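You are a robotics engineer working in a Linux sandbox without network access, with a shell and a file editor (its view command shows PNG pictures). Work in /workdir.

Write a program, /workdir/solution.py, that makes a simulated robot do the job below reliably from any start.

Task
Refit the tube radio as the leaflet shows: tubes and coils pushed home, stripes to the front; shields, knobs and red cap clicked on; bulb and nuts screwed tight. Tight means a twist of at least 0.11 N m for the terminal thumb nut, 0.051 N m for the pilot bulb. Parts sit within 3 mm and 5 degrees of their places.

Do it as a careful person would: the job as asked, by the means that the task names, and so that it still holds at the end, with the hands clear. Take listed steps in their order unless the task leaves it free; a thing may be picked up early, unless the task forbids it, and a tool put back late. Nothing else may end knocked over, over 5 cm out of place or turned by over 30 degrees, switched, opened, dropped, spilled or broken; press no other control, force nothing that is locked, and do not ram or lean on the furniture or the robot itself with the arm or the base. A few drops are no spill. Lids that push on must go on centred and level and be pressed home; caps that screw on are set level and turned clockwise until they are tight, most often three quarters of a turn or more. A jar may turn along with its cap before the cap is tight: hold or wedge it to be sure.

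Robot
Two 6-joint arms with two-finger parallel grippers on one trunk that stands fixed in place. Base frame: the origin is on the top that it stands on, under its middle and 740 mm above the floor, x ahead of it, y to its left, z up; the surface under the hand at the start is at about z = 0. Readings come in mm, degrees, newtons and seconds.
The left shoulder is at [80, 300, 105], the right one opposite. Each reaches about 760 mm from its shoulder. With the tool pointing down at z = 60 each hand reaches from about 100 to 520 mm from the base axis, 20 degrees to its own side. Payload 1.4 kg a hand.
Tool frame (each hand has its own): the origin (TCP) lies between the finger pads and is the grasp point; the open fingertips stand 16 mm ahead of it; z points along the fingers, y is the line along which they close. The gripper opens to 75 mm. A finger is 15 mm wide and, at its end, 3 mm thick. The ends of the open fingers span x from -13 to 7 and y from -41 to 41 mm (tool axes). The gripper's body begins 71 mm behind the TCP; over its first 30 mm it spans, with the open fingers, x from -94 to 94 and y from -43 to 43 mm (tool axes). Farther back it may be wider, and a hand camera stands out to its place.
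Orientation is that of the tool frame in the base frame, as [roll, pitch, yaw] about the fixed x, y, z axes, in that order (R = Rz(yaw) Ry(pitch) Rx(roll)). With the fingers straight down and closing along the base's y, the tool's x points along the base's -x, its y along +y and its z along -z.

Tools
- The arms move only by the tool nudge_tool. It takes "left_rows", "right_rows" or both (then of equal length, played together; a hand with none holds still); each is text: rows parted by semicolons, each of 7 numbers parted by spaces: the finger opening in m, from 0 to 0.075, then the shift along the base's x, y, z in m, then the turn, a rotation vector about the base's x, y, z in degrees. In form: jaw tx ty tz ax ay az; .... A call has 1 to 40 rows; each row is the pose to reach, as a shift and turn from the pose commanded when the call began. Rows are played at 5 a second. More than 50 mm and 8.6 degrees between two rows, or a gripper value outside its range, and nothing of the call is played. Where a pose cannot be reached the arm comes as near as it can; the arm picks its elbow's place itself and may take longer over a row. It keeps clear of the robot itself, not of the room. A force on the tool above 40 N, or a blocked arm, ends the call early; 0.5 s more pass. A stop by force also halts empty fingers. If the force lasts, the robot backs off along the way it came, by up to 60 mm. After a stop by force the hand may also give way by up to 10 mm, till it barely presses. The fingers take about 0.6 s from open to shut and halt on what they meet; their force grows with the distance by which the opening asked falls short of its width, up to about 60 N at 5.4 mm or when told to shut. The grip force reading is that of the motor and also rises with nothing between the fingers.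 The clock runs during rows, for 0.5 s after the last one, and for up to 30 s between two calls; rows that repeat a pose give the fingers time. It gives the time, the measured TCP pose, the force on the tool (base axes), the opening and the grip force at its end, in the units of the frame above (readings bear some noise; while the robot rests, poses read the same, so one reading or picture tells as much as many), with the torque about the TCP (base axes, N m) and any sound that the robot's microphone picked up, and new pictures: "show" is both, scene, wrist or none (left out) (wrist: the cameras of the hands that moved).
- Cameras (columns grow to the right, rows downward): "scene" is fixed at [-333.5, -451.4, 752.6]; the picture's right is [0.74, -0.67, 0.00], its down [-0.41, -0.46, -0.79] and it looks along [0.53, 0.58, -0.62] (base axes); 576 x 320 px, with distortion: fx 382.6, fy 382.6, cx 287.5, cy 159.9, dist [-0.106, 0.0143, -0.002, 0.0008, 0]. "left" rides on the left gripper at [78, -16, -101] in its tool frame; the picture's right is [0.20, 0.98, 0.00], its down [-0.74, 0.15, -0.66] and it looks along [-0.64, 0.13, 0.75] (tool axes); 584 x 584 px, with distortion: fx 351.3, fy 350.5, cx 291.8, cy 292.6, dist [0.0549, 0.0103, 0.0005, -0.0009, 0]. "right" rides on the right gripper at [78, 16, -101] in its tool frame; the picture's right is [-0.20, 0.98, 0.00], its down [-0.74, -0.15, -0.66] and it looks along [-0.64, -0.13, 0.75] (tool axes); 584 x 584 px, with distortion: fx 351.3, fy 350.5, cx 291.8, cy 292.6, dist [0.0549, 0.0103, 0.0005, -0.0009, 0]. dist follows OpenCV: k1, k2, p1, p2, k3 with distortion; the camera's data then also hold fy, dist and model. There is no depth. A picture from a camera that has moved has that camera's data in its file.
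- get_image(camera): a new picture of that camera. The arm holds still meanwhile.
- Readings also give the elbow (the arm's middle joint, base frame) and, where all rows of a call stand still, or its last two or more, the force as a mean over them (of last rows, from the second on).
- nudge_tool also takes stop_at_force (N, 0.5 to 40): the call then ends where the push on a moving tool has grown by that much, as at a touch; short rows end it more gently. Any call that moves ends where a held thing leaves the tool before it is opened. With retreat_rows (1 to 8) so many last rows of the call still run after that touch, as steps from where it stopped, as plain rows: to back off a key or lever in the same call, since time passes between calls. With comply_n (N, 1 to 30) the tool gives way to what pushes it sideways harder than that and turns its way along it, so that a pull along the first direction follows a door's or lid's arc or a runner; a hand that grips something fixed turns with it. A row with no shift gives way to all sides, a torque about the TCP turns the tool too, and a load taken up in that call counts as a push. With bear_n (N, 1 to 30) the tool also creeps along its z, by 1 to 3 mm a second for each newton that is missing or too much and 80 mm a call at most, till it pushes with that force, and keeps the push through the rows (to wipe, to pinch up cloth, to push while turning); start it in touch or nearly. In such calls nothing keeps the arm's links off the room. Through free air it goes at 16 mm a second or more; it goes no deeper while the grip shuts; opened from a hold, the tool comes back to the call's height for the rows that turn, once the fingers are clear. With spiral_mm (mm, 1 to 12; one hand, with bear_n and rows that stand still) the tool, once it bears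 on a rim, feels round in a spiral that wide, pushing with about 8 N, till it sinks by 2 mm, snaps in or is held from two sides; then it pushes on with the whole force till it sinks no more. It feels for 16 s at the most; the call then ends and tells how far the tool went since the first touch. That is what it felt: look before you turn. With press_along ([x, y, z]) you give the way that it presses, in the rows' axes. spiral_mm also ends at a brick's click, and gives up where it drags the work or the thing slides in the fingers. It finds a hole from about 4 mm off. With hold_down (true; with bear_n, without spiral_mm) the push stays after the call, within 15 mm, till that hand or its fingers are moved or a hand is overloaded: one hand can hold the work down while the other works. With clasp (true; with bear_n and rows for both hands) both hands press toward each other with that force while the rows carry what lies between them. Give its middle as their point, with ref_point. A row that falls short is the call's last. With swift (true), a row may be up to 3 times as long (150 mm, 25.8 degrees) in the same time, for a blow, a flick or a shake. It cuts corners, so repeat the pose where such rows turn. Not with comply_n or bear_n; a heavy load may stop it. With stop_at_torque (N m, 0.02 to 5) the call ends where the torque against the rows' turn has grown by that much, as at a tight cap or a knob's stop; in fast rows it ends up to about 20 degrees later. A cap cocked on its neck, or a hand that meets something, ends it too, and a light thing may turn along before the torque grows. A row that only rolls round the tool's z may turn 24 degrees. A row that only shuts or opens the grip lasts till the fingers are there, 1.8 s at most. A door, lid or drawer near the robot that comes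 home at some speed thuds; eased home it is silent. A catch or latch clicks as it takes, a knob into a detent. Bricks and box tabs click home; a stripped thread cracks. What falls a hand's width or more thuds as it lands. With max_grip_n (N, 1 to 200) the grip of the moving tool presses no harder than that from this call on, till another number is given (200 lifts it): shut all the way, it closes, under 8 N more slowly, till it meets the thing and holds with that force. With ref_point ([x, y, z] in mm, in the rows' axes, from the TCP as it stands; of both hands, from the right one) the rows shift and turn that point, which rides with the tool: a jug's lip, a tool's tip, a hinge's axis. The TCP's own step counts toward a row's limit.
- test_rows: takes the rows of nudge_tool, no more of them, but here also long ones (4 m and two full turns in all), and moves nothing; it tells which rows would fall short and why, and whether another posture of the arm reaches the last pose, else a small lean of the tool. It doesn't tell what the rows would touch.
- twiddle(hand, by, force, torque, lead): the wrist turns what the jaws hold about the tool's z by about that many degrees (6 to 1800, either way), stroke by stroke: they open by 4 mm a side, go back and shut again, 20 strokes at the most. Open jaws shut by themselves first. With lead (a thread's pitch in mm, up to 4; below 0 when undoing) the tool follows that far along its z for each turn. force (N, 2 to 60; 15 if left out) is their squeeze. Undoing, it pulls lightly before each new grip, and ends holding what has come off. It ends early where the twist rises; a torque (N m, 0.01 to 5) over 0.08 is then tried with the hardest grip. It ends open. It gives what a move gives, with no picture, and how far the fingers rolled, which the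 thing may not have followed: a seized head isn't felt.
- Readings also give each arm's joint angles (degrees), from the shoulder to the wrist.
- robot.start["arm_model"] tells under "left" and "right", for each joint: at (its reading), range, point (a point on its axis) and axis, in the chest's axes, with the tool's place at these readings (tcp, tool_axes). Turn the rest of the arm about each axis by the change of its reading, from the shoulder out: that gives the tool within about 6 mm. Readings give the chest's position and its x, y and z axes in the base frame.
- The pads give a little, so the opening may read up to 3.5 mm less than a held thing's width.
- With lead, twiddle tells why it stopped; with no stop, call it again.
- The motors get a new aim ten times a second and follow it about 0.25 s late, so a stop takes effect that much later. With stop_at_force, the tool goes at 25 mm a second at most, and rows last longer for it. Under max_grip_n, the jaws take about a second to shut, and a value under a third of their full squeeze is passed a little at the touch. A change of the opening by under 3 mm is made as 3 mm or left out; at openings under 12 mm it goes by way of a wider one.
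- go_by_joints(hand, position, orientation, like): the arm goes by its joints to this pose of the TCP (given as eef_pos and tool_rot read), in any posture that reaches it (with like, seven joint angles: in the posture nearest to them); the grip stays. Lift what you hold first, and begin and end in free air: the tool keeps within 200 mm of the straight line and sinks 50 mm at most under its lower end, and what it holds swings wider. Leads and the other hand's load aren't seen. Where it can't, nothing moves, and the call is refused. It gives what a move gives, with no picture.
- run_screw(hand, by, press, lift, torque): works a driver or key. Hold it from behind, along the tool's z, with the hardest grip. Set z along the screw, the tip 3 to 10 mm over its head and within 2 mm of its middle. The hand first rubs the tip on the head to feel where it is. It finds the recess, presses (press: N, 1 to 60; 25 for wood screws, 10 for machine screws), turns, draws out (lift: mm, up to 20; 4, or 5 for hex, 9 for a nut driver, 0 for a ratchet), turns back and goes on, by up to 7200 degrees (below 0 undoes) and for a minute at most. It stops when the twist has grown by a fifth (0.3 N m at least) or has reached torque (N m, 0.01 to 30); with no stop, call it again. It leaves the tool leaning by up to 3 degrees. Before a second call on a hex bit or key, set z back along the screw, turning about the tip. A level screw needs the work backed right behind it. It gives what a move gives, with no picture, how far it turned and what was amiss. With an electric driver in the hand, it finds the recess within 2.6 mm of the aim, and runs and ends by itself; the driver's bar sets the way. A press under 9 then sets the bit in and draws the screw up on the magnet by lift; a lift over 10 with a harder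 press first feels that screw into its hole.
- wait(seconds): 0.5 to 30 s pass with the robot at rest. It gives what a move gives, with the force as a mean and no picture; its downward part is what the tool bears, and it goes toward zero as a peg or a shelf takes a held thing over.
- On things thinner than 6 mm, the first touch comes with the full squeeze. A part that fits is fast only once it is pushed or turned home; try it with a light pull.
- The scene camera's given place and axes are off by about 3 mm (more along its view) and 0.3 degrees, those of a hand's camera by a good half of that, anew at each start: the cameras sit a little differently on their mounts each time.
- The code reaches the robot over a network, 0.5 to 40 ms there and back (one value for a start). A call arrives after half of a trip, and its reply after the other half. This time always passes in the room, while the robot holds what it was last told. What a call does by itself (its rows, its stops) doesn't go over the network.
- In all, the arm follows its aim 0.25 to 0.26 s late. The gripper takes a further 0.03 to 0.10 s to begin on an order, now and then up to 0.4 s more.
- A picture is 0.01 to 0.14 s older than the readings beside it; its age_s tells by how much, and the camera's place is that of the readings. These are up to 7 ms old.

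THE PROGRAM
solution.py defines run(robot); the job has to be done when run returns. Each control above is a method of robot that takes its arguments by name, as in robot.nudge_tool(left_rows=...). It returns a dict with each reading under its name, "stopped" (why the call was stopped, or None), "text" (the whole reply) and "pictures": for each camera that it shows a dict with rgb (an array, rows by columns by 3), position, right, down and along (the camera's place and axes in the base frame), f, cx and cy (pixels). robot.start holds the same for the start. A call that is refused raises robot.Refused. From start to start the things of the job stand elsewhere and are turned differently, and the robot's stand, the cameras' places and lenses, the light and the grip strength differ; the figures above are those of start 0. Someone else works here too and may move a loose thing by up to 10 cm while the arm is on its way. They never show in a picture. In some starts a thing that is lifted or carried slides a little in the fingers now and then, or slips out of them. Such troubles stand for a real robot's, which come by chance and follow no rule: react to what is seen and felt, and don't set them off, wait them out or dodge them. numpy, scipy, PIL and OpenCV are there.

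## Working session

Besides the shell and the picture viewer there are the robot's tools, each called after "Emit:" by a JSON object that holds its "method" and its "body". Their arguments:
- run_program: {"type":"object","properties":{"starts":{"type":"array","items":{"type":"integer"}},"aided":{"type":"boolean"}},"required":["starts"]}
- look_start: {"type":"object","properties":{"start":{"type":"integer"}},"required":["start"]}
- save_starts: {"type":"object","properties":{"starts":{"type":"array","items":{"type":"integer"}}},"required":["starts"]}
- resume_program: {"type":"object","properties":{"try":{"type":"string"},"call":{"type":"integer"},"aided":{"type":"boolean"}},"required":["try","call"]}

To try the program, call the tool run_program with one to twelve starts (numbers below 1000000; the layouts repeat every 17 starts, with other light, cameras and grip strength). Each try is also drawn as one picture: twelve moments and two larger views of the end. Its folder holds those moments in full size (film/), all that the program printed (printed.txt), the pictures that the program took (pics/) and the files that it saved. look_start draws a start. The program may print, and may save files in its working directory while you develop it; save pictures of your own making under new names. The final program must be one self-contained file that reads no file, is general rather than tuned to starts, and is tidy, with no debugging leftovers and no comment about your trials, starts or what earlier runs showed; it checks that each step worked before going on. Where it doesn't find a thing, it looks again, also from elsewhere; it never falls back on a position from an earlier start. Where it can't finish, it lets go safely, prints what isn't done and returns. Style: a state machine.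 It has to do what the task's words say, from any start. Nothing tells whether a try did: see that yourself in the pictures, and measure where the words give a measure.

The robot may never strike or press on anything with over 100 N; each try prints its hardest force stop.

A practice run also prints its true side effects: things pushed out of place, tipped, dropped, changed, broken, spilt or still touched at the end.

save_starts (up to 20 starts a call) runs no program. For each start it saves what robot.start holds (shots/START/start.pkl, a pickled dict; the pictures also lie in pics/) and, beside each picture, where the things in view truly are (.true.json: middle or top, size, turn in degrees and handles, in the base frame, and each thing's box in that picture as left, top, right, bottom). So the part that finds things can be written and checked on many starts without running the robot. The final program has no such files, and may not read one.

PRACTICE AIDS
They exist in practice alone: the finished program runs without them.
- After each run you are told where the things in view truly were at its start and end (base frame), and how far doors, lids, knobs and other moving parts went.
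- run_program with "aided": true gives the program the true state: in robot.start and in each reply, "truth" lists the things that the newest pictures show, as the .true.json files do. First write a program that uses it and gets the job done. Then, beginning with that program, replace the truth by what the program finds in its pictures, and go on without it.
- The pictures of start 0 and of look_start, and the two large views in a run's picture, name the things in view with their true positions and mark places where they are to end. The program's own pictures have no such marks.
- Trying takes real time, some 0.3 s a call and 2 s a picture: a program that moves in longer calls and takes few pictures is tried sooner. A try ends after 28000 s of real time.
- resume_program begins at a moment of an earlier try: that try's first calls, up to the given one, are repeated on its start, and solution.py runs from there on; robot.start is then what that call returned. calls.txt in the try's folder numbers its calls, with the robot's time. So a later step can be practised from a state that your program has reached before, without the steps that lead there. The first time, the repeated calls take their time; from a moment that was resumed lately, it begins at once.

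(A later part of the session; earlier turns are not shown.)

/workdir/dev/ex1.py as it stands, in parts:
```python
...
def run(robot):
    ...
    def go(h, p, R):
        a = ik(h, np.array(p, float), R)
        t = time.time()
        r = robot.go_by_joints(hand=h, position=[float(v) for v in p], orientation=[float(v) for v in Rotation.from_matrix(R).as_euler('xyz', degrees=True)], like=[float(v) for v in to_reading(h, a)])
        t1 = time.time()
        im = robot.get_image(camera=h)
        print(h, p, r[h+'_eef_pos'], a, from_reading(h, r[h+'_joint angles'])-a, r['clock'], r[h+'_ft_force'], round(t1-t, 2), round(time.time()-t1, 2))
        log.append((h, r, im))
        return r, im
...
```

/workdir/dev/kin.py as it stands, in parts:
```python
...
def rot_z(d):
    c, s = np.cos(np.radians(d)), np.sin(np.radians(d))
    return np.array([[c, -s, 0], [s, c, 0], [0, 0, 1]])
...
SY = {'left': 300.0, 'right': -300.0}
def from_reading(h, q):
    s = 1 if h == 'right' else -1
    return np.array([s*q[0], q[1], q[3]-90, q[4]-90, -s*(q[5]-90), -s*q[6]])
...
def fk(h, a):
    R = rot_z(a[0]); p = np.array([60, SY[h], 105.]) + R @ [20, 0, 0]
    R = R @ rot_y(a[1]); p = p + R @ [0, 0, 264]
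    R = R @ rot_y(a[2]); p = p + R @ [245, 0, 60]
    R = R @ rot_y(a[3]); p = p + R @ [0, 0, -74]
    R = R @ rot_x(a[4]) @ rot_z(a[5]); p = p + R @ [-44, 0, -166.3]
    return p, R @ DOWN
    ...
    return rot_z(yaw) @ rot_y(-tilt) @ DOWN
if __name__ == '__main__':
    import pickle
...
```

Emit:
{"method": "run_program", "body": {"starts": [1,10], "aided": true}}

```text
start 1: the program ran to its end; ended at 437 s after 237 calls; force stops 0; side effects: none; picture: runs/004_start1/film.png
truly, at the start (base frame, mm): terminal thumb nut middle [542.0, 453.0, 7.0], turned 67.0 degrees; terminal thumb nut middle [83.0, 487.0, 7.0], turned -76.0 degrees; pilot bulb middle [235.0, -122.0, 8.0], turned 73.0 degrees; red bulb cap middle [344.0, -388.0, 14.0], turned 7.0 degrees; red coil middle [359.0, -177.0, 41.0], turned -91.0 degrees; yellow coil middle [480.0, -286.0, 17.0], turned -89.0 degrees; blue coil middle [360.0, -117.0, 41.0], turned -91.0 degrees; slim tube middle [279.0, 474.0, 50.0], turned -97.0 degrees; slim tube middle [270.0, 405.0, 50.0], turned -97.0 degrees; tube shield middle [99.0, -10.0, 20.0], turned 110.0 degrees; tube shield middle [104.0, 129.0, 20.0], turned -37.0 degrees; power tube middle [352.0, 501.0, 62.0], turned -97.0 degrees; power tube middle [336.0, 362.0, 62.0], turned -97.0 degrees; rectifier tube middle [344.0, 431.0, 63.0], turned -97.0 degrees; tube holder middle [309.0, 435.0, 10.0], turned -97.0 degrees; coil holder middle [359.0, -202.0, 10.0], turned -91.0 degrees
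truly, at the end (base frame, mm): terminal thumb nut middle [542.0, 453.0, 7.0], turned 67.0 degrees; terminal thumb nut middle [83.0, 487.0, 7.0], turned -76.0 degrees; pilot bulb middle [235.0, -122.0, 8.0], turned 73.0 degrees; red bulb cap middle [344.0, -388.0, 14.0], turned 7.0 degrees; large knob middle [422.0, 15.0, 10.0], turned -144.0 degrees; small knob middle [282.0, -182.0, 10.0], turned 164.0 degrees; red coil middle [359.0, -177.0, 41.0], turned -91.0 degrees; yellow coil middle [480.0, -286.0, 17.0], turned -89.0 degrees; blue coil middle [360.0, -117.0, 41.0], turned -91.0 degrees; slim tube middle [279.0, 474.0, 50.0], turned -97.0 degrees; slim tube middle [270.0, 405.0, 50.0], turned -97.0 degrees; tube shield middle [99.0, -10.0, 20.0], turned 110.0 degrees; tube shield middle [104.0, 129.0, 20.0], turned -37.0 degrees; power tube middle [352.0, 501.0, 62.0], turned -97.0 degrees; power tube middle [336.0, 362.0, 62.0], turned -97.0 degrees; rectifier tube middle [344.0, 431.0, 63.0], turned -97.0 degrees
2 -0.5  0.4 -0.5  0. ] 356.4 [0.7, 1.2, 0.2] None
right [  4.5  -3.8  19.3 -12.5  59.3 -78.7] [ 0.2  0.2 -0.  -0.  -0.4 -0.2] [ 0.3  0.2 -0.  -0.  -0.5 -0.2] 361.2 [-0.4, -0.1, -0.9] None
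right [ 50.7   5.7  -2.4 -29.6  27.6 -55.6] [-0.  -0.3  0.5 -0.2  0.1 -0.4] [-0.  -0.3  0.5 -0.2  0.2 -0.4] 367.4 [-0.7, 0.9, -0.3] None
right [ 42.9  31.8 -25.6 -24.4  29.7 -76.1] [ 0.2 -0.6  1.  -0.9 -0.  -0.1] [ 0.1 -0.6  1.  -0.9 -0.  -0.1] 372.0 [-1.8, -0.9, -2.0] None
right [ 33.6  14.9 -19.1  -7.8  28.6 -84.5] [ 0.1 -0.3  1.1 -0.9  0.1  0.1] [-0.1 -0.2  1.  -0.8  0.1  0.1] 375.7 [0.8, 0.3, 0.0] None
right [ 37.5   3.3  -0.3 -21.6  21.9 102.7] [ 0.2  0.2 -0.2  0.  -0.1 -0.4] [ 0.1  0.2 -0.2  0.  -0.1 -0.4] 384.6 [2.2, 0.2, 1.0] None
right [ 46.4   2.7  -0.8 -16.9  18.3 -63.5] [-0.1  0.1 -0.1  0.3  0.  -0.1] [-0.1  0.1 -0.1  0.3  0.   0. ] 391.8 [0.0, -0.4, 0.5] None
right [ 29.8  -5.   18.1 -33.5  44.2 -28. ] [ 0.2 -0.3  0.2 -0.2 -0.2 -0.5] [ 0.3 -0.2  0.2 -0.2 -0.2 -0.5] 397.2 [2.4, 0.7, 0.1] None
right [ 32.8  14.9  -6.7 -18.1  48.3 -30.1] [-0.3 -0.3  0.2 -0.2 -0.4 -0.1] [-0.3 -0.3  0.2 -0.2 -0.4 -0.1] 401.0 [-1.5, -0.7, -0.5] None
right [ 35.6   8.5  15.7 -57.1  41.5 -70.4] [ 0.   0.3 -0.3  0.1  0.1 -0.1] [ 0.   0.2 -0.3  0.1  0.1 -0.1] 406.3 [1.5, 0.3, 0.4] None
right [ 30.6  28.1 -15.1 -14.   54.1 -55.3] [ 0.1 -0.1 -0.3  0.5 -0.3  0.2] [ 0.1  0.  -0.4  0.5 -0.3  0.2] 411.9 [-1.4, 0.1, -0.6] None
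right [ 30.6  28.1 -15.1 -14.   54.1 -55.3] [ 0.1 -0.1  0.2  0.  -0.1 -0.2] [ 0.1 -0.1  0.2  0.  -0.1 -0.2] 414.1 [0.6, -0.6, -0.5] None
right [ 30.6  28.1 -15.1 -14.   54.1 -55.3] [ 0.1 -0.1  0.2 -0.2 -0.1 -0. ] [ 0.1 -0.1  0.2 -0.2 -0.1 -0. ] 416.3 [0.8, 0.6, -0.4] None
right [ 30.6  28.1 -15.1 -14.   54.1 -55.3] [ 0.1 -0.1 -0.2  0.3 -0.1  0.1] [ 0.1 -0.1 -0.2  0.3 -0.1  0.1] 418.5 [-0.3, -0.4, -0.1] None
right [ 30.6  28.1 -15.1 -14.   54.1 -55.3] [ 0.1 -0.1 -0.2  0.3 -0.1  0.1] [ 0.1 -0.1 -0.2  0.3 -0.1  0.1] 420.9 [0.6, 0.8, 0.3] None
right [ 30.6  28.1 -15.1 -14.   54.1 -55.3] [ 0.1 -0.1 -0.3  0.5 -0.1  0.3] [ 0.1 -0.1 -0.3  0.5 -0.1  0.3] 423.3 [-2.0, -1.2, -0.1] None
right [ 30.6  28.1 -15.1 -14.   54.1 -55.3] [ 0.1 -0.1 -0.   0.1 -0.1 -0.1] [ 0.1 -0.1 -0.   0.1 -0.1 -0.1] 425.7 [-1.0, 0.0, 0.3] None
right [ 30.6 -30.  -10.  -10.    0.    0. ] [-0.9  0.  -0.1  0.   0.8  0.2] [-1.   0.  -0.1  0.   0.9  0.2] 432.7 [-0.1, 0.0, 2.0] None
right [-40. -30. -10. -10.   0.   0.] [-1.7 -0.4  0.2  0.1  1.5  1. ] [-1.7 -0.4  0.2  0.1  1.4  1. ] 436.6 [1.0, 0.5, -1.1] None

start 10: the program ran to its end; ended at 450 s after 240 calls; force stops 0; side effects: none; picture: runs/004_start10/film.png
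truly, at the start (base frame, mm): terminal thumb nut middle [474.0, 351.0, 7.0], turned 115.0 degrees; terminal thumb nut middle [128.0, 181.0, 7.0], turned -151.0 degrees; pilot bulb middle [266.0, -410.0, 8.0], turned -108.0 degrees; red bulb cap middle [283.0, -293.0, 14.0], turned -145.0 degrees; large knob middle [126.0, -219.0, 10.0], turned -19.0 degrees; small knob middle [475.0, -70.0, 10.0], turned 108.0 degrees; red coil middle [406.0, -187.0, 41.0], turned -89.0 degrees; yellow coil middle [408.0, -247.0, 41.0], turned -89.0 degrees; blue coil middle [405.0, -127.0, 41.0], turned -89.0 degrees; slim tube middle [315.0, 436.0, 50.0], turned -56.0 degrees; tube shield middle [135.0, -26.0, 20.0], turned -125.0 degrees; tube shield middle [286.0, -204.0, 20.0], turned 5.0 degrees; power tube middle [392.0, 446.0, 62.0], turned -56.0 degrees; rectifier tube middle [353.0, 504.0, 63.0], turned -56.0 degrees; coil holder middle [407.0, -212.0, 10.0], turned -89.0 degrees; radio chassis middle [325.0, 110.0, 53.0], turned -90.0 degrees
truly, at the end (base frame, mm): terminal thumb nut middle [474.0, 351.0, 7.0], turned 115.0 degrees; terminal thumb nut middle [128.0, 181.0, 7.0], turned -151.0 degrees; pilot bulb middle [266.0, -410.0, 8.0], turned -108.0 degrees; red bulb cap middle [283.0, -293.0, 14.0], turned -145.0 degrees; small knob middle [208.0, -279.0, 10.0], turned 2.0 degrees; small knob middle [475.0, -70.0, 10.0], turned 108.0 degrees; red coil middle [406.0, -187.0, 41.0], turned -89.0 degrees; yellow coil middle [408.0, -247.0, 41.0], turned -89.0 degrees; blue coil middle [405.0, -127.0, 41.0], turned -89.0 degrees; slim tube middle [275.0, 494.0, 50.0], turned -56.0 degrees; slim tube middle [315.0, 436.0, 50.0], turned -56.0 degrees; tube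 shield middle [135.0, -26.0, 20.0], turned -125.0 degrees; tube shield middle [286.0, -204.0, 20.0], turned 5.0 degrees; power tube middle [313.0, 562.0, 62.0], turned -56.0 degrees; power tube middle [392.0, 446.0, 62.0], turned -56.0 degrees; rectifier tube middle [353.0, 504.0, 63.0], turned -56.0 degrees
.4 -0.   0.1  0.2 -0. ] 367.9 [0.4, 0.5, 1.3] None
right [ 39.2  14.2  -9.7 -26.3  34.4 -59.5] [-0.1  0.2 -0.   0.1  0.   0.1] [ 0.   0.1 -0.   0.2  0.   0.1] 371.6 [-1.3, -0.7, -0.6] None
right [ 34.   39.8 -36.9  -9.   40.9 -73.6] [ 0.  -0.1  0.   0.1 -0.2  0.1] [ 0.  -0.1  0.   0.1 -0.2  0.1] 376.2 [-2.8, -1.5, -0.6] None
right [ 36.1   5.2  -5.3 -28.2  28.1 -68.2] [-0.2  0.1  0.2 -0.1  0.3 -0.2] [-0.2  0.1  0.2 -0.1  0.3 -0.2] 381.1 [1.2, 0.8, 1.1] None
right [ 67.5   0.1   2.8 -27.  -26.3  75.1] [ 0.1  0.3 -0.2  0.1 -0.1 -0.4] [-0.   0.3 -0.2 -0.  -0.1 -0.3] 389.9 [0.4, 1.8, 0.8] None
right [ 61.9   4.8   2.7 -37.2  -9.6  70.5] [ 0.3 -0.2  0.1 -0.  -0.4 -0.1] [ 0.3 -0.1  0.1 -0.  -0.4 -0.1] 392.9 [-0.4, -1.1, 0.5] None
right [ 59.   34.5 -45.6  -6.9  -0.3 107.6] [ 0.1 -0.1  0.2 -0.1 -0.2 -0.6] [ 0.1 -0.2  0.2 -0.1 -0.2 -0.6] 399.3 [-0.5, -2.3, -1.2] None
right [ 36.8 -11.1  21.8 -44.7  17.9 -46.3] [ 0.2  0.3 -0.5  0.5 -0.2  0.2] [ 0.2  0.3 -0.5  0.5 -0.2  0.2] 411.6 [1.3, 0.8, 0.8] None
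right [ 35.    9.4   2.2 -36.1  28.5 -35.3] [ 0.1 -0.1  0.1 -0.1 -0.3  0. ] [ 0.1 -0.1  0.1 -0.1 -0.3  0. ] 415.6 [-1.3, -1.0, -1.2] None
right [ 52.2   2.9  -1.3 -24.   -2.6   6. ] [-0.2  0.1  0.2 -0.3  0.3  0.1] [-0.2  0.2  0.2 -0.3  0.3  0. ] 420.5 [-0.1, 0.0, 0.3] None
right [ 17.3   6.1  12.1 -23.3  52.3 -35. ] [ 0.1 -0.  -0.2  0.4 -0.3  0.3] [ 0.1 -0.  -0.2  0.3 -0.4  0.3] 426.7 [0.8, 1.0, -0.6] None
right [ 17.3   6.1  12.1 -23.3  52.3 -35. ] [ 0.1 -0.   0.   0.1 -0.1 -0.2] [ 0.1 -0.   0.   0.1 -0.1 -0.2] 428.8 [0.9, 0.2, 0.2] None
right [ 17.3   6.1  12.1 -23.3  52.3 -35. ] [ 0.2 -0.   0.   0.2 -0.2 -0.1] [ 0.2 -0.   0.   0.2 -0.2 -0.1] 431.0 [0.0, -0.7, -0.6] None
right [ 17.3   6.1  12.1 -23.3  52.3 -35. ] [-0.  -0.   0.   0.2 -0.1  0.1] [-0.  -0.   0.   0.2 -0.1  0.1] 433.1 [0.7, -0.2, -0.3] None
right [ 17.3   6.1  12.1 -23.3  52.3 -35. ] [ 0.1 -0.   0.   0.2 -0.1  0.1] [ 0.1 -0.   0.   0.2 -0.1  0.1] 435.2 [0.9, -0.1, 0.0] None
right [ 17.3   6.1  12.1 -23.3  52.3 -35. ] [ 0.1 -0.  -0.1  0.5 -0.1  0.2] [ 0.1 -0.  -0.1  0.5 -0.1  0.2] 437.4 [0.3, 0.4, -0.4] None
right [ 17.3   6.1  12.1 -23.3  52.3 -35. ] [ 0.1 -0.  -0.1  0.3 -0.1 -0.1] [ 0.1 -0.  -0.1  0.3 -0.1 -0.1] 439.7 [-0.1, 0.2, 0.5] None
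right [ 17.3 -30.  -10.  -10.    0.    0. ] [-0.8  0.1  0.  -0.1  1.1  0.4] [-0.8  0.1  0.  -0.1  0.9  0.3] 446.0 [0.5, -0.7, 0.6] None
right [-40. -30. -10. -10.   0.   0.] [-0.5  0.1  0.  -0.2  0.5  0.4] [-0.4  0.1  0.  -0.2  0.4  0.4] 449.5 [0.4, 1.1, -0.3] None
```

```bash
cd /workdir/dev; ls ../runs/004_start10/pics/*.png | xargs -n1 basename | tr '\n' ' ' | sed 's/.png//g; s/_left/l/g; s/_right/r/g'; python3 - <<'EOF'
import pickle,cv2,numpy as np
L=pickle.load(open('/workdir/runs/004_start10/log.pkl','rb'))
ims=[L[i][3]['pictures'][L[i][0]]['rgb'][::-1,::-1,::-1] for i in (0,5,9,40,45,70)]
cv2.imwrite('/workdir/pics/m.png',np.vstack([np.hstack(ims[:3]),np.hstack(ims[3:])]))
EOF
```

```text
000l 000r 000_scene 014l 017l 021l 026l 030l 034l 038l 041l 045l 049l 053l 057l 060l 064l 067l 071l 075l 079l 084l 089l 093l 097l 100l 104l 107l 111l 114l 118l 121l 124l 128l 131l 134l 137l 140l 144l 152r 156r 159r 163r 166r 169r 173r 176r 179r 184r 187r 192r 195r 199r 202r 205r 210r 214r 217r 221r 224r 227r 230r 234r 237r 240r 245r 248r 251r 254r 257r 260r 264r 267r 270r 273r 
```

View /workdir/pics/m.png

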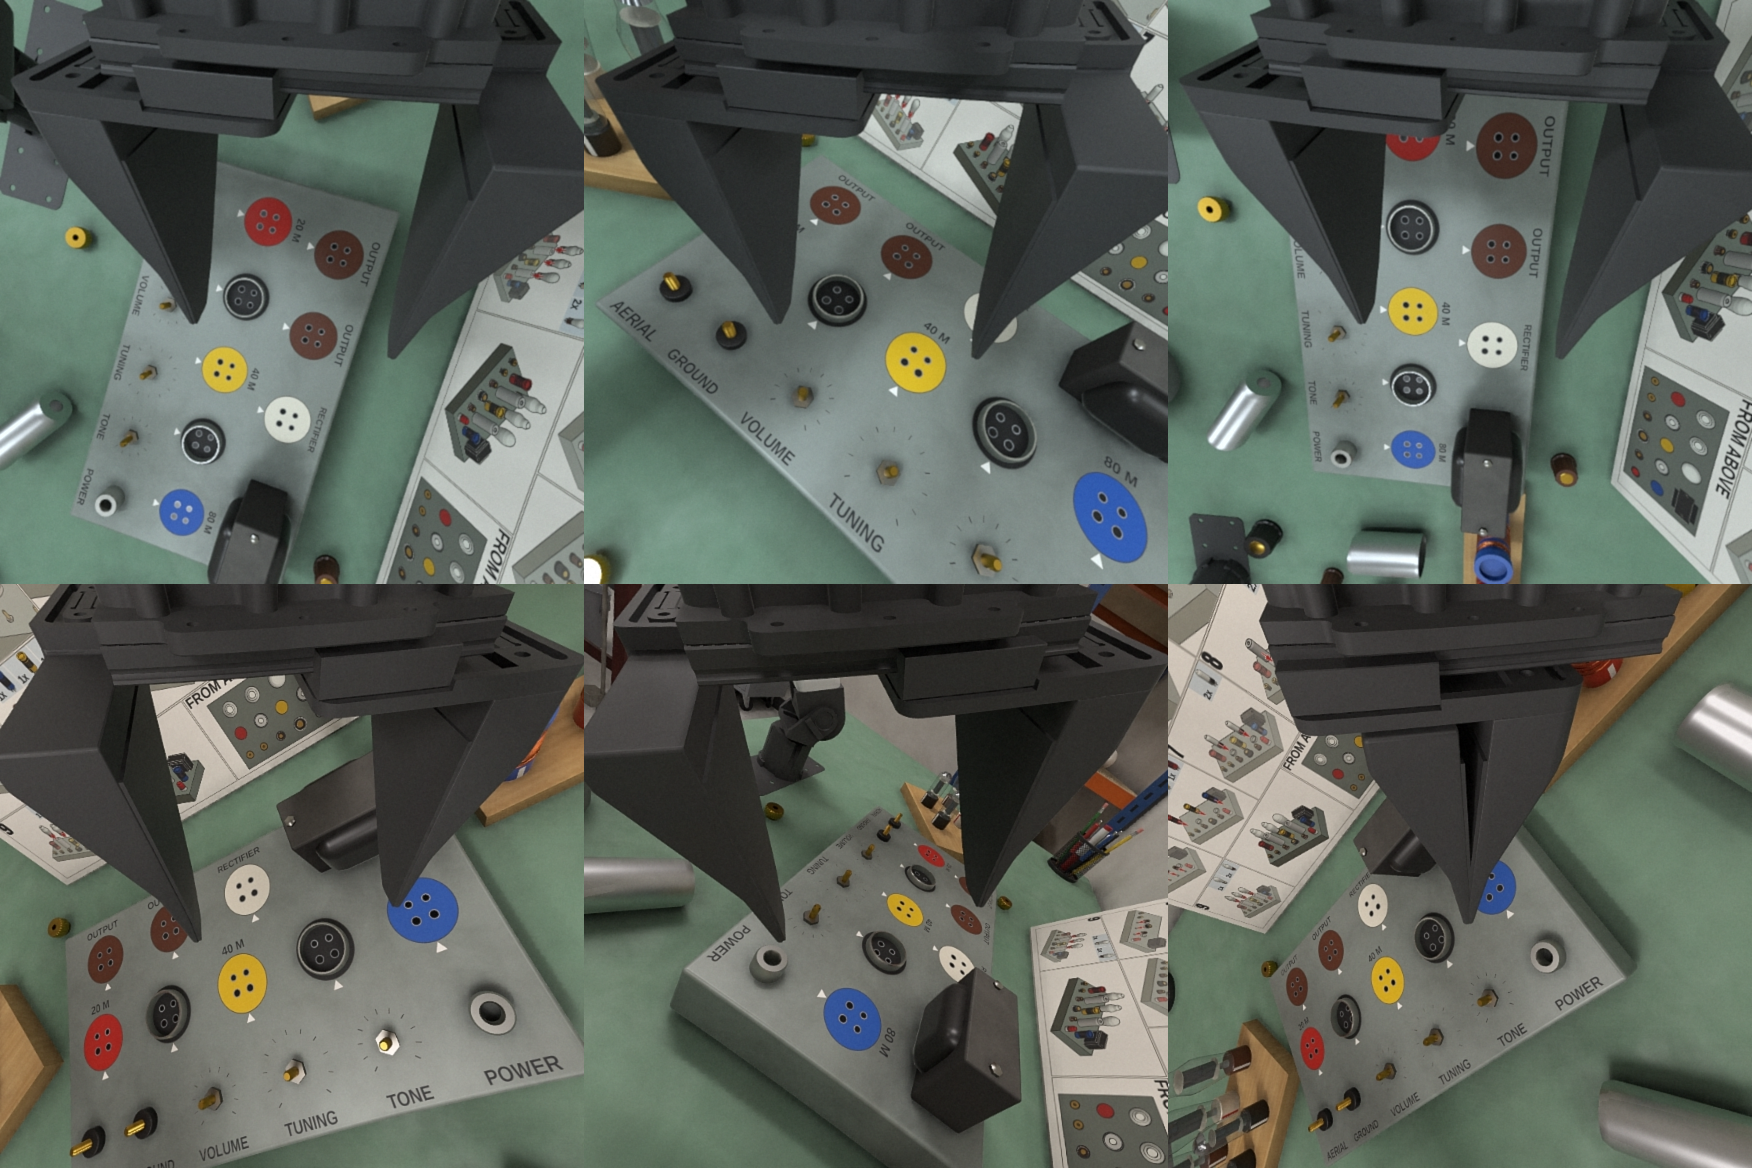

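```bash
cd /workdir/dev; cat > ba.py <<'EOF'
import pickle,cv2,numpy as np
from kin import *
from scipy.optimize import least_squares
np.set_printoptions(precision=2,suppress=True,linewidth=160)
K=np.array([[351.3,0,291.8],[0,350.5,292.6],[0,0,1]]);D=np.array([0.0549,0.0103,0.0005,-0.0009,0])
def proj(P,R,c):
    q=(P-c)@R;z=np.maximum(q[...,2],1);x=q[...,0]/z;y=q[...,1]/z;r=x*x+y*y;k=1+D[0]*r+D[1]*r*r
    return np.stack([K[0,0]*(x*k+2*D[2]*x*y+D[3]*(r+2*x*x))+K[0,2],K[1,1]*(y*k+D[2]*(r+2*y*y)+2*D[3]*x*y)+K[1,2]],-1)
def grid(S,z=0,X=115,Y=190):
    v,u=np.mgrid[0:2*X*S+1,0:2*Y*S+1];return np.stack([X-v/S,Y-u/S,u*0+z],-1)
def ortho(im,R,c,G):
    uv=proj(G,R,c).astype(np.float32);return cv2.remap(im,uv[...,0],uv[...,1],cv2.INTER_CUBIC if im.ndim==3 else cv2.INTER_LINEAR)
def load():
    V=[]
    for s,C in ((10,(325,110,42)),(1,(275,110,42))):
        L=pickle.load(open(f'/workdir/runs/004_start{s}/log.pkl','rb'))
        for h in SY:
            l=[x for x in L if x[0]==h]
            st=np.array([x[3]['pictures'][h]['rgb'] for x in l[:30]]).astype(np.float32)
            m=(np.percentile(st.max(-1),80,axis=0)>100)&(np.percentile(st.max(-1)-st.min(-1),90,axis=0)>22)
            m=cv2.erode(cv2.morphologyEx(m.astype(np.uint8),cv2.MORPH_CLOSE,np.ones((25,25))),np.ones((7,7)))
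            for x in l[:30]:
                p=x[3]['pictures'][h];R=np.array([p['right'],p['down'],p['along']]).T
                V.append(dict(s=s,h=h,im=p['rgb'],m=m,R0=R,c0=p['position'],R=R,c=p['position']-C,C=C,cmd=x[1],r={k:v for k,v in x[2].items() if k.startswith(h)}))
    return V
def pnp(P,uv,R,c):
    f=lambda x:(proj(P,Rotation.from_rotvec(x[:3]).as_matrix()@R,c+x[3:]*100)-uv).ravel()
    r=least_squares(f,np.zeros(6),loss='cauchy',f_scale=.5);return Rotation.from_rotvec(r.x[:3]).as_matrix()@R,c+r.x[3:]*100,np.hypot(*r.fun.reshape(-1,2).T)
def back(uv,R,c):
    n=cv2.undistortPoints(uv.reshape(-1,1,2).astype(float),K,D).reshape(-1,2);d=np.c_[n,np.ones(len(n))]@R.T
    return c-d*(c[2]/d[:,2:])
if __name__=='__main__':
    V=load();S=2;G=grid(S);sift=cv2.SIFT_create()
    g=lambda o:cv2.cvtColor(o,cv2.COLOR_RGB2GRAY)
    inner=((abs(G[...,0])<100)&(abs(G[...,1])<175)&~((G[...,0]>25)&(G[...,1]<-60))).astype(np.uint8)
    toP=lambda p:np.c_[115-p[:,1]/S,190-p[:,0]/S,p[:,0]*0]
    def mosaic(V,G):
        A=np.array([np.where(ortho(v['m'],v['R'],v['c'],G)[...,None]>0,ortho(v['im'],v['R'],v['c'],G),np.nan).astype(np.float16) for v in V])
        return np.nan_to_num(np.stack([np.nanmedian(A[...,i].astype(np.float32),0) for i in range(3)],-1)).astype(np.uint8)
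    ref=ortho(V[40-6]['im'],V[34]['R'],V[34]['c'],G)
    for it in range(2):
        k0,d0=sift.detectAndCompute(g(ref),inner);ok=[]
        for v in V:
            k,d=sift.detectAndCompute(g(ortho(v['im'],v['R'],v['c'],G)),ortho(v['m'],v['R'],v['c'],G))
            ms=[m for mm in cv2.BFMatcher().knnMatch(d,d0,k=2) for m in mm[:1] if m.distance<.85*mm[1].distance and np.hypot(*np.subtract(k[m.queryIdx].pt,k0[m.trainIdx].pt))<70]
            if len(ms)<12: continue
            P=toP(np.array([k0[m.trainIdx].pt for m in ms]));uv=proj(toP(np.array([k[m.queryIdx].pt for m in ms])),v['R'],v['c'])
            H,inl=cv2.findHomography(P[:,:2],uv,cv2.RANSAC,4);inl=inl.ravel()>0
            if inl.sum()<12: continue
            _,rv,t=cv2.solvePnP(P[inl],uv[inl],K,D,cv2.Rodrigues(v['R'].T)[0],(-v['R'].T@v['c']).reshape(3,1),True)
            v['R']=cv2.Rodrigues(rv)[0].T;v['c']=-v['R']@t.ravel();ok.append(v)
        print(len(ok));ref=mosaic(ok[::2],G)
    V=ok
    for it in range(3):
        pts=cv2.goodFeaturesToTrack(g(ref),150,.01,16,mask=inner,blockSize=9).reshape(-1,2).astype(int);P=toP(pts.astype(float));obs=[]
        for v in V:
            o=g(ortho(v['im'],v['R'],v['c'],G));m=ortho(v['m'],v['R'],v['c'],G);ids=[];q=[]
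            for j,(x,y) in enumerate(pts):
                if m[y-20:y+21,x-20:x+21].min()==0: continue
                sc=cv2.matchTemplate(o[y-22:y+23,x-22:x+23],g(ref[y-14:y+15,x-14:x+15]),cv2.TM_CCOEFF_NORMED);a,b=np.unravel_index(sc.argmax(),sc.shape)
                if sc[a,b]<.85 or min(a,b)<1 or max(a,b)>15: continue
                sub=lambda l,c,r:.5*(l-r)/(l-2*c+r)
                ids.append(j);q.append([x+b-8+sub(*sc[a,b-1:b+2]),y+a-8+sub(*sc[a-1:a+2,b])])
            obs.append((np.array(ids,int),proj(toP(np.array(q).reshape(-1,2)),v['R'],v['c'])))
        n=len(V);N=6*n+2*len(P)
        for k in range(12):
            H=np.eye(N)*1e-4;b=np.zeros(N);E=[]
            for i,(v,(ids,uv)) in enumerate(zip(V,obs)):
                if len(ids)<8: continue
                f=lambda x:proj(P[ids]+np.r_[x[6:],0],Rotation.from_rotvec(x[:3]/100).as_matrix()@v['R'],v['c']+x[3:6])-uv
                e=f(np.zeros(8));J=np.stack([(f(d)-e)/1e-3 for d in np.eye(8)*1e-3],-1);w=1/(1+(e*e).sum(1)/.3**2);E+=list(np.hypot(*e.T))
                for j,Jj,ej,wj in zip(ids,J,e,w):
                    ix=np.r_[6*i:6*i+6,6*n+2*j:6*n+2*j+2];H[np.ix_(ix,ix)]+=wj*Jj.T@Jj;b[ix]-=wj*Jj.T@ej
            x=np.linalg.solve(H,b);P[:,:2]+=x[6*n:].reshape(-1,2)
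            for i,v in enumerate(V): v['R']=Rotation.from_rotvec(x[6*i:6*i+3]/100).as_matrix()@v['R'];v['c']=v['c']+x[6*i+3:6*i+6];v['n']=len(obs[i][0])
        print(np.percentile(E,[50,80]),len(E));ref=mosaic([v for v in V if v['n']>25][::2],G)
    pickle.dump(V,open('V.pkl','wb'))
    cv2.imwrite('/workdir/pics/m.png',mosaic(sorted([v for v in V if v['n']>25],key=lambda v:np.linalg.norm(v['c']))[:40],grid(4))[...,::-1])
EOF
time python3 ba.py 2>&1 | grep -v -i -e warn -e nanmed
```

```text
91
90
[0.07 0.13] 1381
[0.08 0.14] 2740
[0.07 0.12] 2736
real	0m48.983s
user	0m50.163s
sys	0m4.946s
```

View /workdir/pics/m.png

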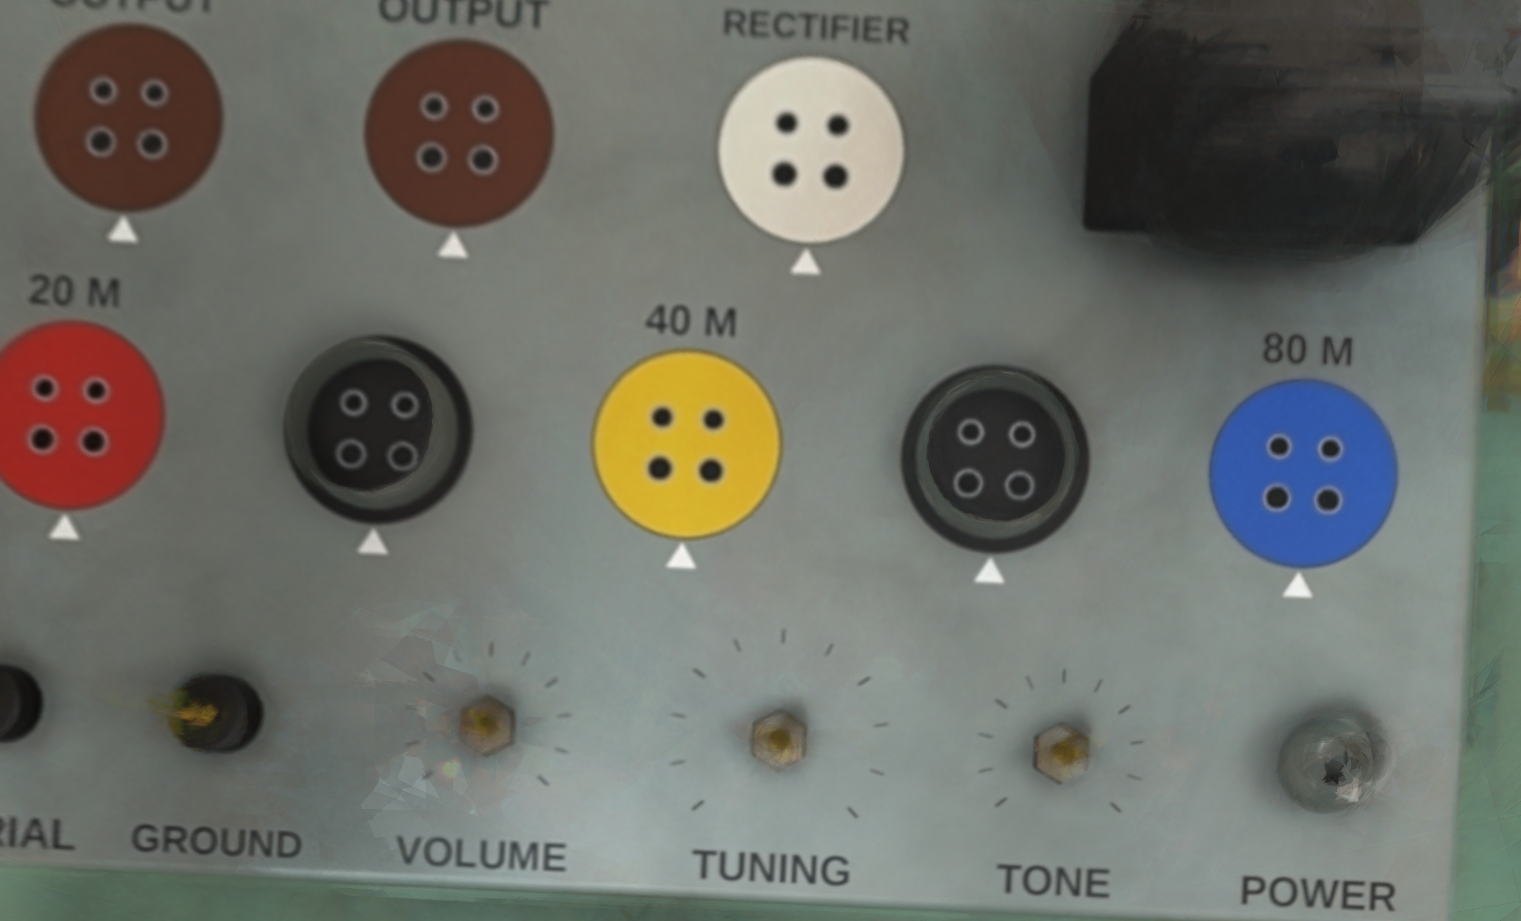

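```bash
cd /workdir/dev; python3 - <<'EOF'
s=open('ba.py').read()
s=s.replace("    ref=ortho(V[40-6]['im'],V[34]['R'],V[34]['c'],G)\n","""    V1=pickle.load(open('V.pkl','rb'))
    def gauge(V):
        o=mosaic([v for v in V if v['n']>25][::2],grid(2,0,130,220)).astype(float);GG=grid(2,0,130,220);cs=[]
        for m in (o[...,0]-o[...,1]>60,(o[...,1]-o[...,2]>70),o[...,2]-o[...,0]>65):
            ct=max(cv2.findContours(m.astype(np.uint8),cv2.RETR_EXTERNAL,cv2.CHAIN_APPROX_NONE)[0],key=cv2.contourArea)
            f=cv2.fillPoly(np.zeros(m.shape,np.uint8),[ct],1);cs.append(GG[f>0].mean(0))
        d=cs[0]-cs[2];k=280/np.linalg.norm(d);A=rot_z(90-np.degrees(np.arctan2(d[1],d[0])));print(cs)
        for v in V: v['c']=k*A@(v['c']-np.mean(cs,0))+[-4,0,0];v['R']=A@v['R']
    gauge(V1);ref=mosaic([v for v in V1 if v['n']>25],G)
""").replace("    pickle.dump(V,open('V.pkl','wb'))","    gauge(V);pickle.dump(V,open('V2.pkl','wb'))").replace("[:40]","[:60]")
open('ba2.py','w').write(s)
EOF
python3 ba2.py 2>&1 | grep -v -i -e warn -e nanmed
cat > cal.py <<'EOF'
from ba import *
V=[v for v in pickle.load(open('V2.pkl','rb')) if v['n']>20]
for s in (10,1):
  for h in SY:
    print(s,h)
    for v in [v for v in V if v['s']==s and v['h']==h][:7]:
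        a=from_reading(h,v['r'][h+'_joint angles']);p=np.array(v['r'][h+'_eef_pos']);R=fk(h,a)[1]
        dR=v['R']@v['R0'].T;pt=v['c']+v['C']+dR@(p-v['c0']);w=Rotation.from_matrix(dR).as_rotvec(degrees=True)
        print(a.round(0),pt-p,rot_z(-a[0])@w,R.T@w,v['n'])
EOF
python3 cal.py
```

```text
[array([ 11.33, 172.66,   0.  ]), array([ 4.01, 18.35,  0.  ]), array([  -3.35, -135.79,    0.  ])]
116
116
[0.07 0.12] 4995
[0.07 0.12] 4965
[0.07 0.12] 5061
[array([ -4.11, 139.94,   0.  ]), array([-4.01, -0.05,  0.  ]), array([  -3.92, -139.99,    0.  ])]
10 left
[ 10.   5.   3.  -9. -43.  87.] [ 0.02  1.2  -4.71] [-1.67  1.36  0.92] [-0.26  1.66 -1.63] 56
[ 11.  -4.  14. -13. -48. 109.] [ 0.1  -0.31 -5.28] [-1.66  1.42  0.55] [-0.96  1.38 -1.5 ] 42
[ -7. -29.  35. -35. -34.  75.] [-2.11  0.27 -9.77] [-1.17  1.38  0.31] [-0.43  1.03 -1.46] 68
[ -48.  -11.   19.  -20.   16. -101.] [ -1.5    4.32 -14.17] [-0.71  1.41  0.67] [ 1.45 -0.83 -0.38] 55
[-60.  16. -12.  -6.  15.  14.] [ -1.93   5.56 -13.26] [-0.35  1.71  1.07] [-0.16  1.94 -0.6 ] 39
[-22.   2.   7. -12. -14.  46.] [-3.32  0.33 -8.79] [-0.85  1.31  0.74] [-0.21  1.32 -1.1 ] 58
[-14.   5.   3. -13. -12. -37.] [-3.98  0.65 -9.16] [-1.03  1.16  0.76] [ 1.34  0.18 -1.07] 57
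10 right
[ 58.  14. -22.  -9. -18.  88.] [  4.6   -6.64 -10.72] [-3.58  3.81  1.52] [-2.78  3.09 -3.51] 26
[ 48.  44. -48. -16.  24. -61.] [  0.95  -3.56 -22.1 ] [-3.93  2.34  1.42] [ 4.39 -1.15 -1.53] 28
[ 19.  30. -12. -12.  59. -46.] [ -0.55   3.64 -17.82] [-2.96  0.85  2.1 ] [ 3.61 -0.93 -0.18] 34
[ 48.  12.  -4. -38.  27. -86.] [  4.92  -2.36 -23.63] [-3.93  2.23  0.68] [ 3.38 -2.81 -1.24] 48
[ 32.  32. -29.  -8.  37. -38.] [ -0.47  -1.74 -17.14] [-3.38  1.74  2.12] [ 4.26  0.26 -0.88] 39
[ 19.  15.   5. -36.  54. -53.] [  1.14   3.53 -19.58] [-3.32  1.31  1.12] [ 3.64 -0.85 -0.12] 38
[ 21.  -5.  32. -54.  47. -90.] [  4.26   1.95 -21.95] [-3.38  1.34  0.42] [ 2.28 -2.84 -0.31] 30
1 left
[ -48.  -11.   18.  -20.   17. -100.] [  2.44   9.67 -14.66] [ 0.84  4.06 -0.46] [3.78 0.05 1.76] 42
[-60.  16. -12.  -6.  15.  14.] [  4.99  12.67 -10.34] [ 0.98  4.21 -0.43] [-1.86  3.62  1.52] 33
[-21.   2.   7. -13. -14.  45.] [ -1.79   5.14 -10.45] [ 0.63  3.43 -0.74] [-2.91  2.06 -0.1 ] 30
[-15.   3.  13. -13. -44.  88.] [  1.63   2.63 -11.44] [ 0.43  2.89 -0.65] [-2.53 -0.34 -1.55] 30
[-25. -30.  30. -16.  -1. -99.] [ -1.45   6.19 -15.65] [ 0.56  3.44 -0.43] [ 3.47 -0.14  0.53] 54
[-10.   8.   4.  -6. -44.  99.] [  2.46   1.33 -10.84] [ 0.33  2.87 -0.6 ] [-2.36 -0.77 -1.6 ] 32
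[-34.  -6.  14. -18. -18. -57.] [ -0.4    9.45 -12.78] [ 1.01  3.5  -0.48] [ 2.48  2.67 -0.48] 38
1 right
[ 68.  25. -22. -19. -10.  -9.] [  7.74 -10.42 -12.96] [-0.84  3.52  2.98] [ 0.47  2.91 -3.64] 56
[ 61.  12. -19. -12.   2.  10.] [  5.72  -8.5  -12.99] [-1.03  2.79  3.04] [-0.45  2.87 -3.11] 49
[ 62. -20.  12. -16.  -5.  33.] [  4.64  -6.5  -13.29] [-1.13  3.03  2.99] [-1.65  2.21 -3.43] 32
[ 60.  33. -46.  -6.  11. -36.] [  5.51 -11.08 -15.74] [-1.32  2.38  2.82] [ 2.04  2.15 -2.57] 44
[ 49.  31. -34. -12.  27. -41.] [  3.34  -8.98 -15.16] [-1.04  1.54  2.69] [ 1.99  1.82 -1.85] 45
[ 62.  18. -15. -15.   1. -11.] [  7.1  -10.43 -12.62] [-0.7   2.84  2.87] [ 0.63  2.82 -2.9 ] 50
[ 59.  -8.   7. -20.  -0.  30.] [  4.8   -6.62 -12.63] [-1.05  2.87  3.05] [-1.53  2.4  -3.25] 30
```

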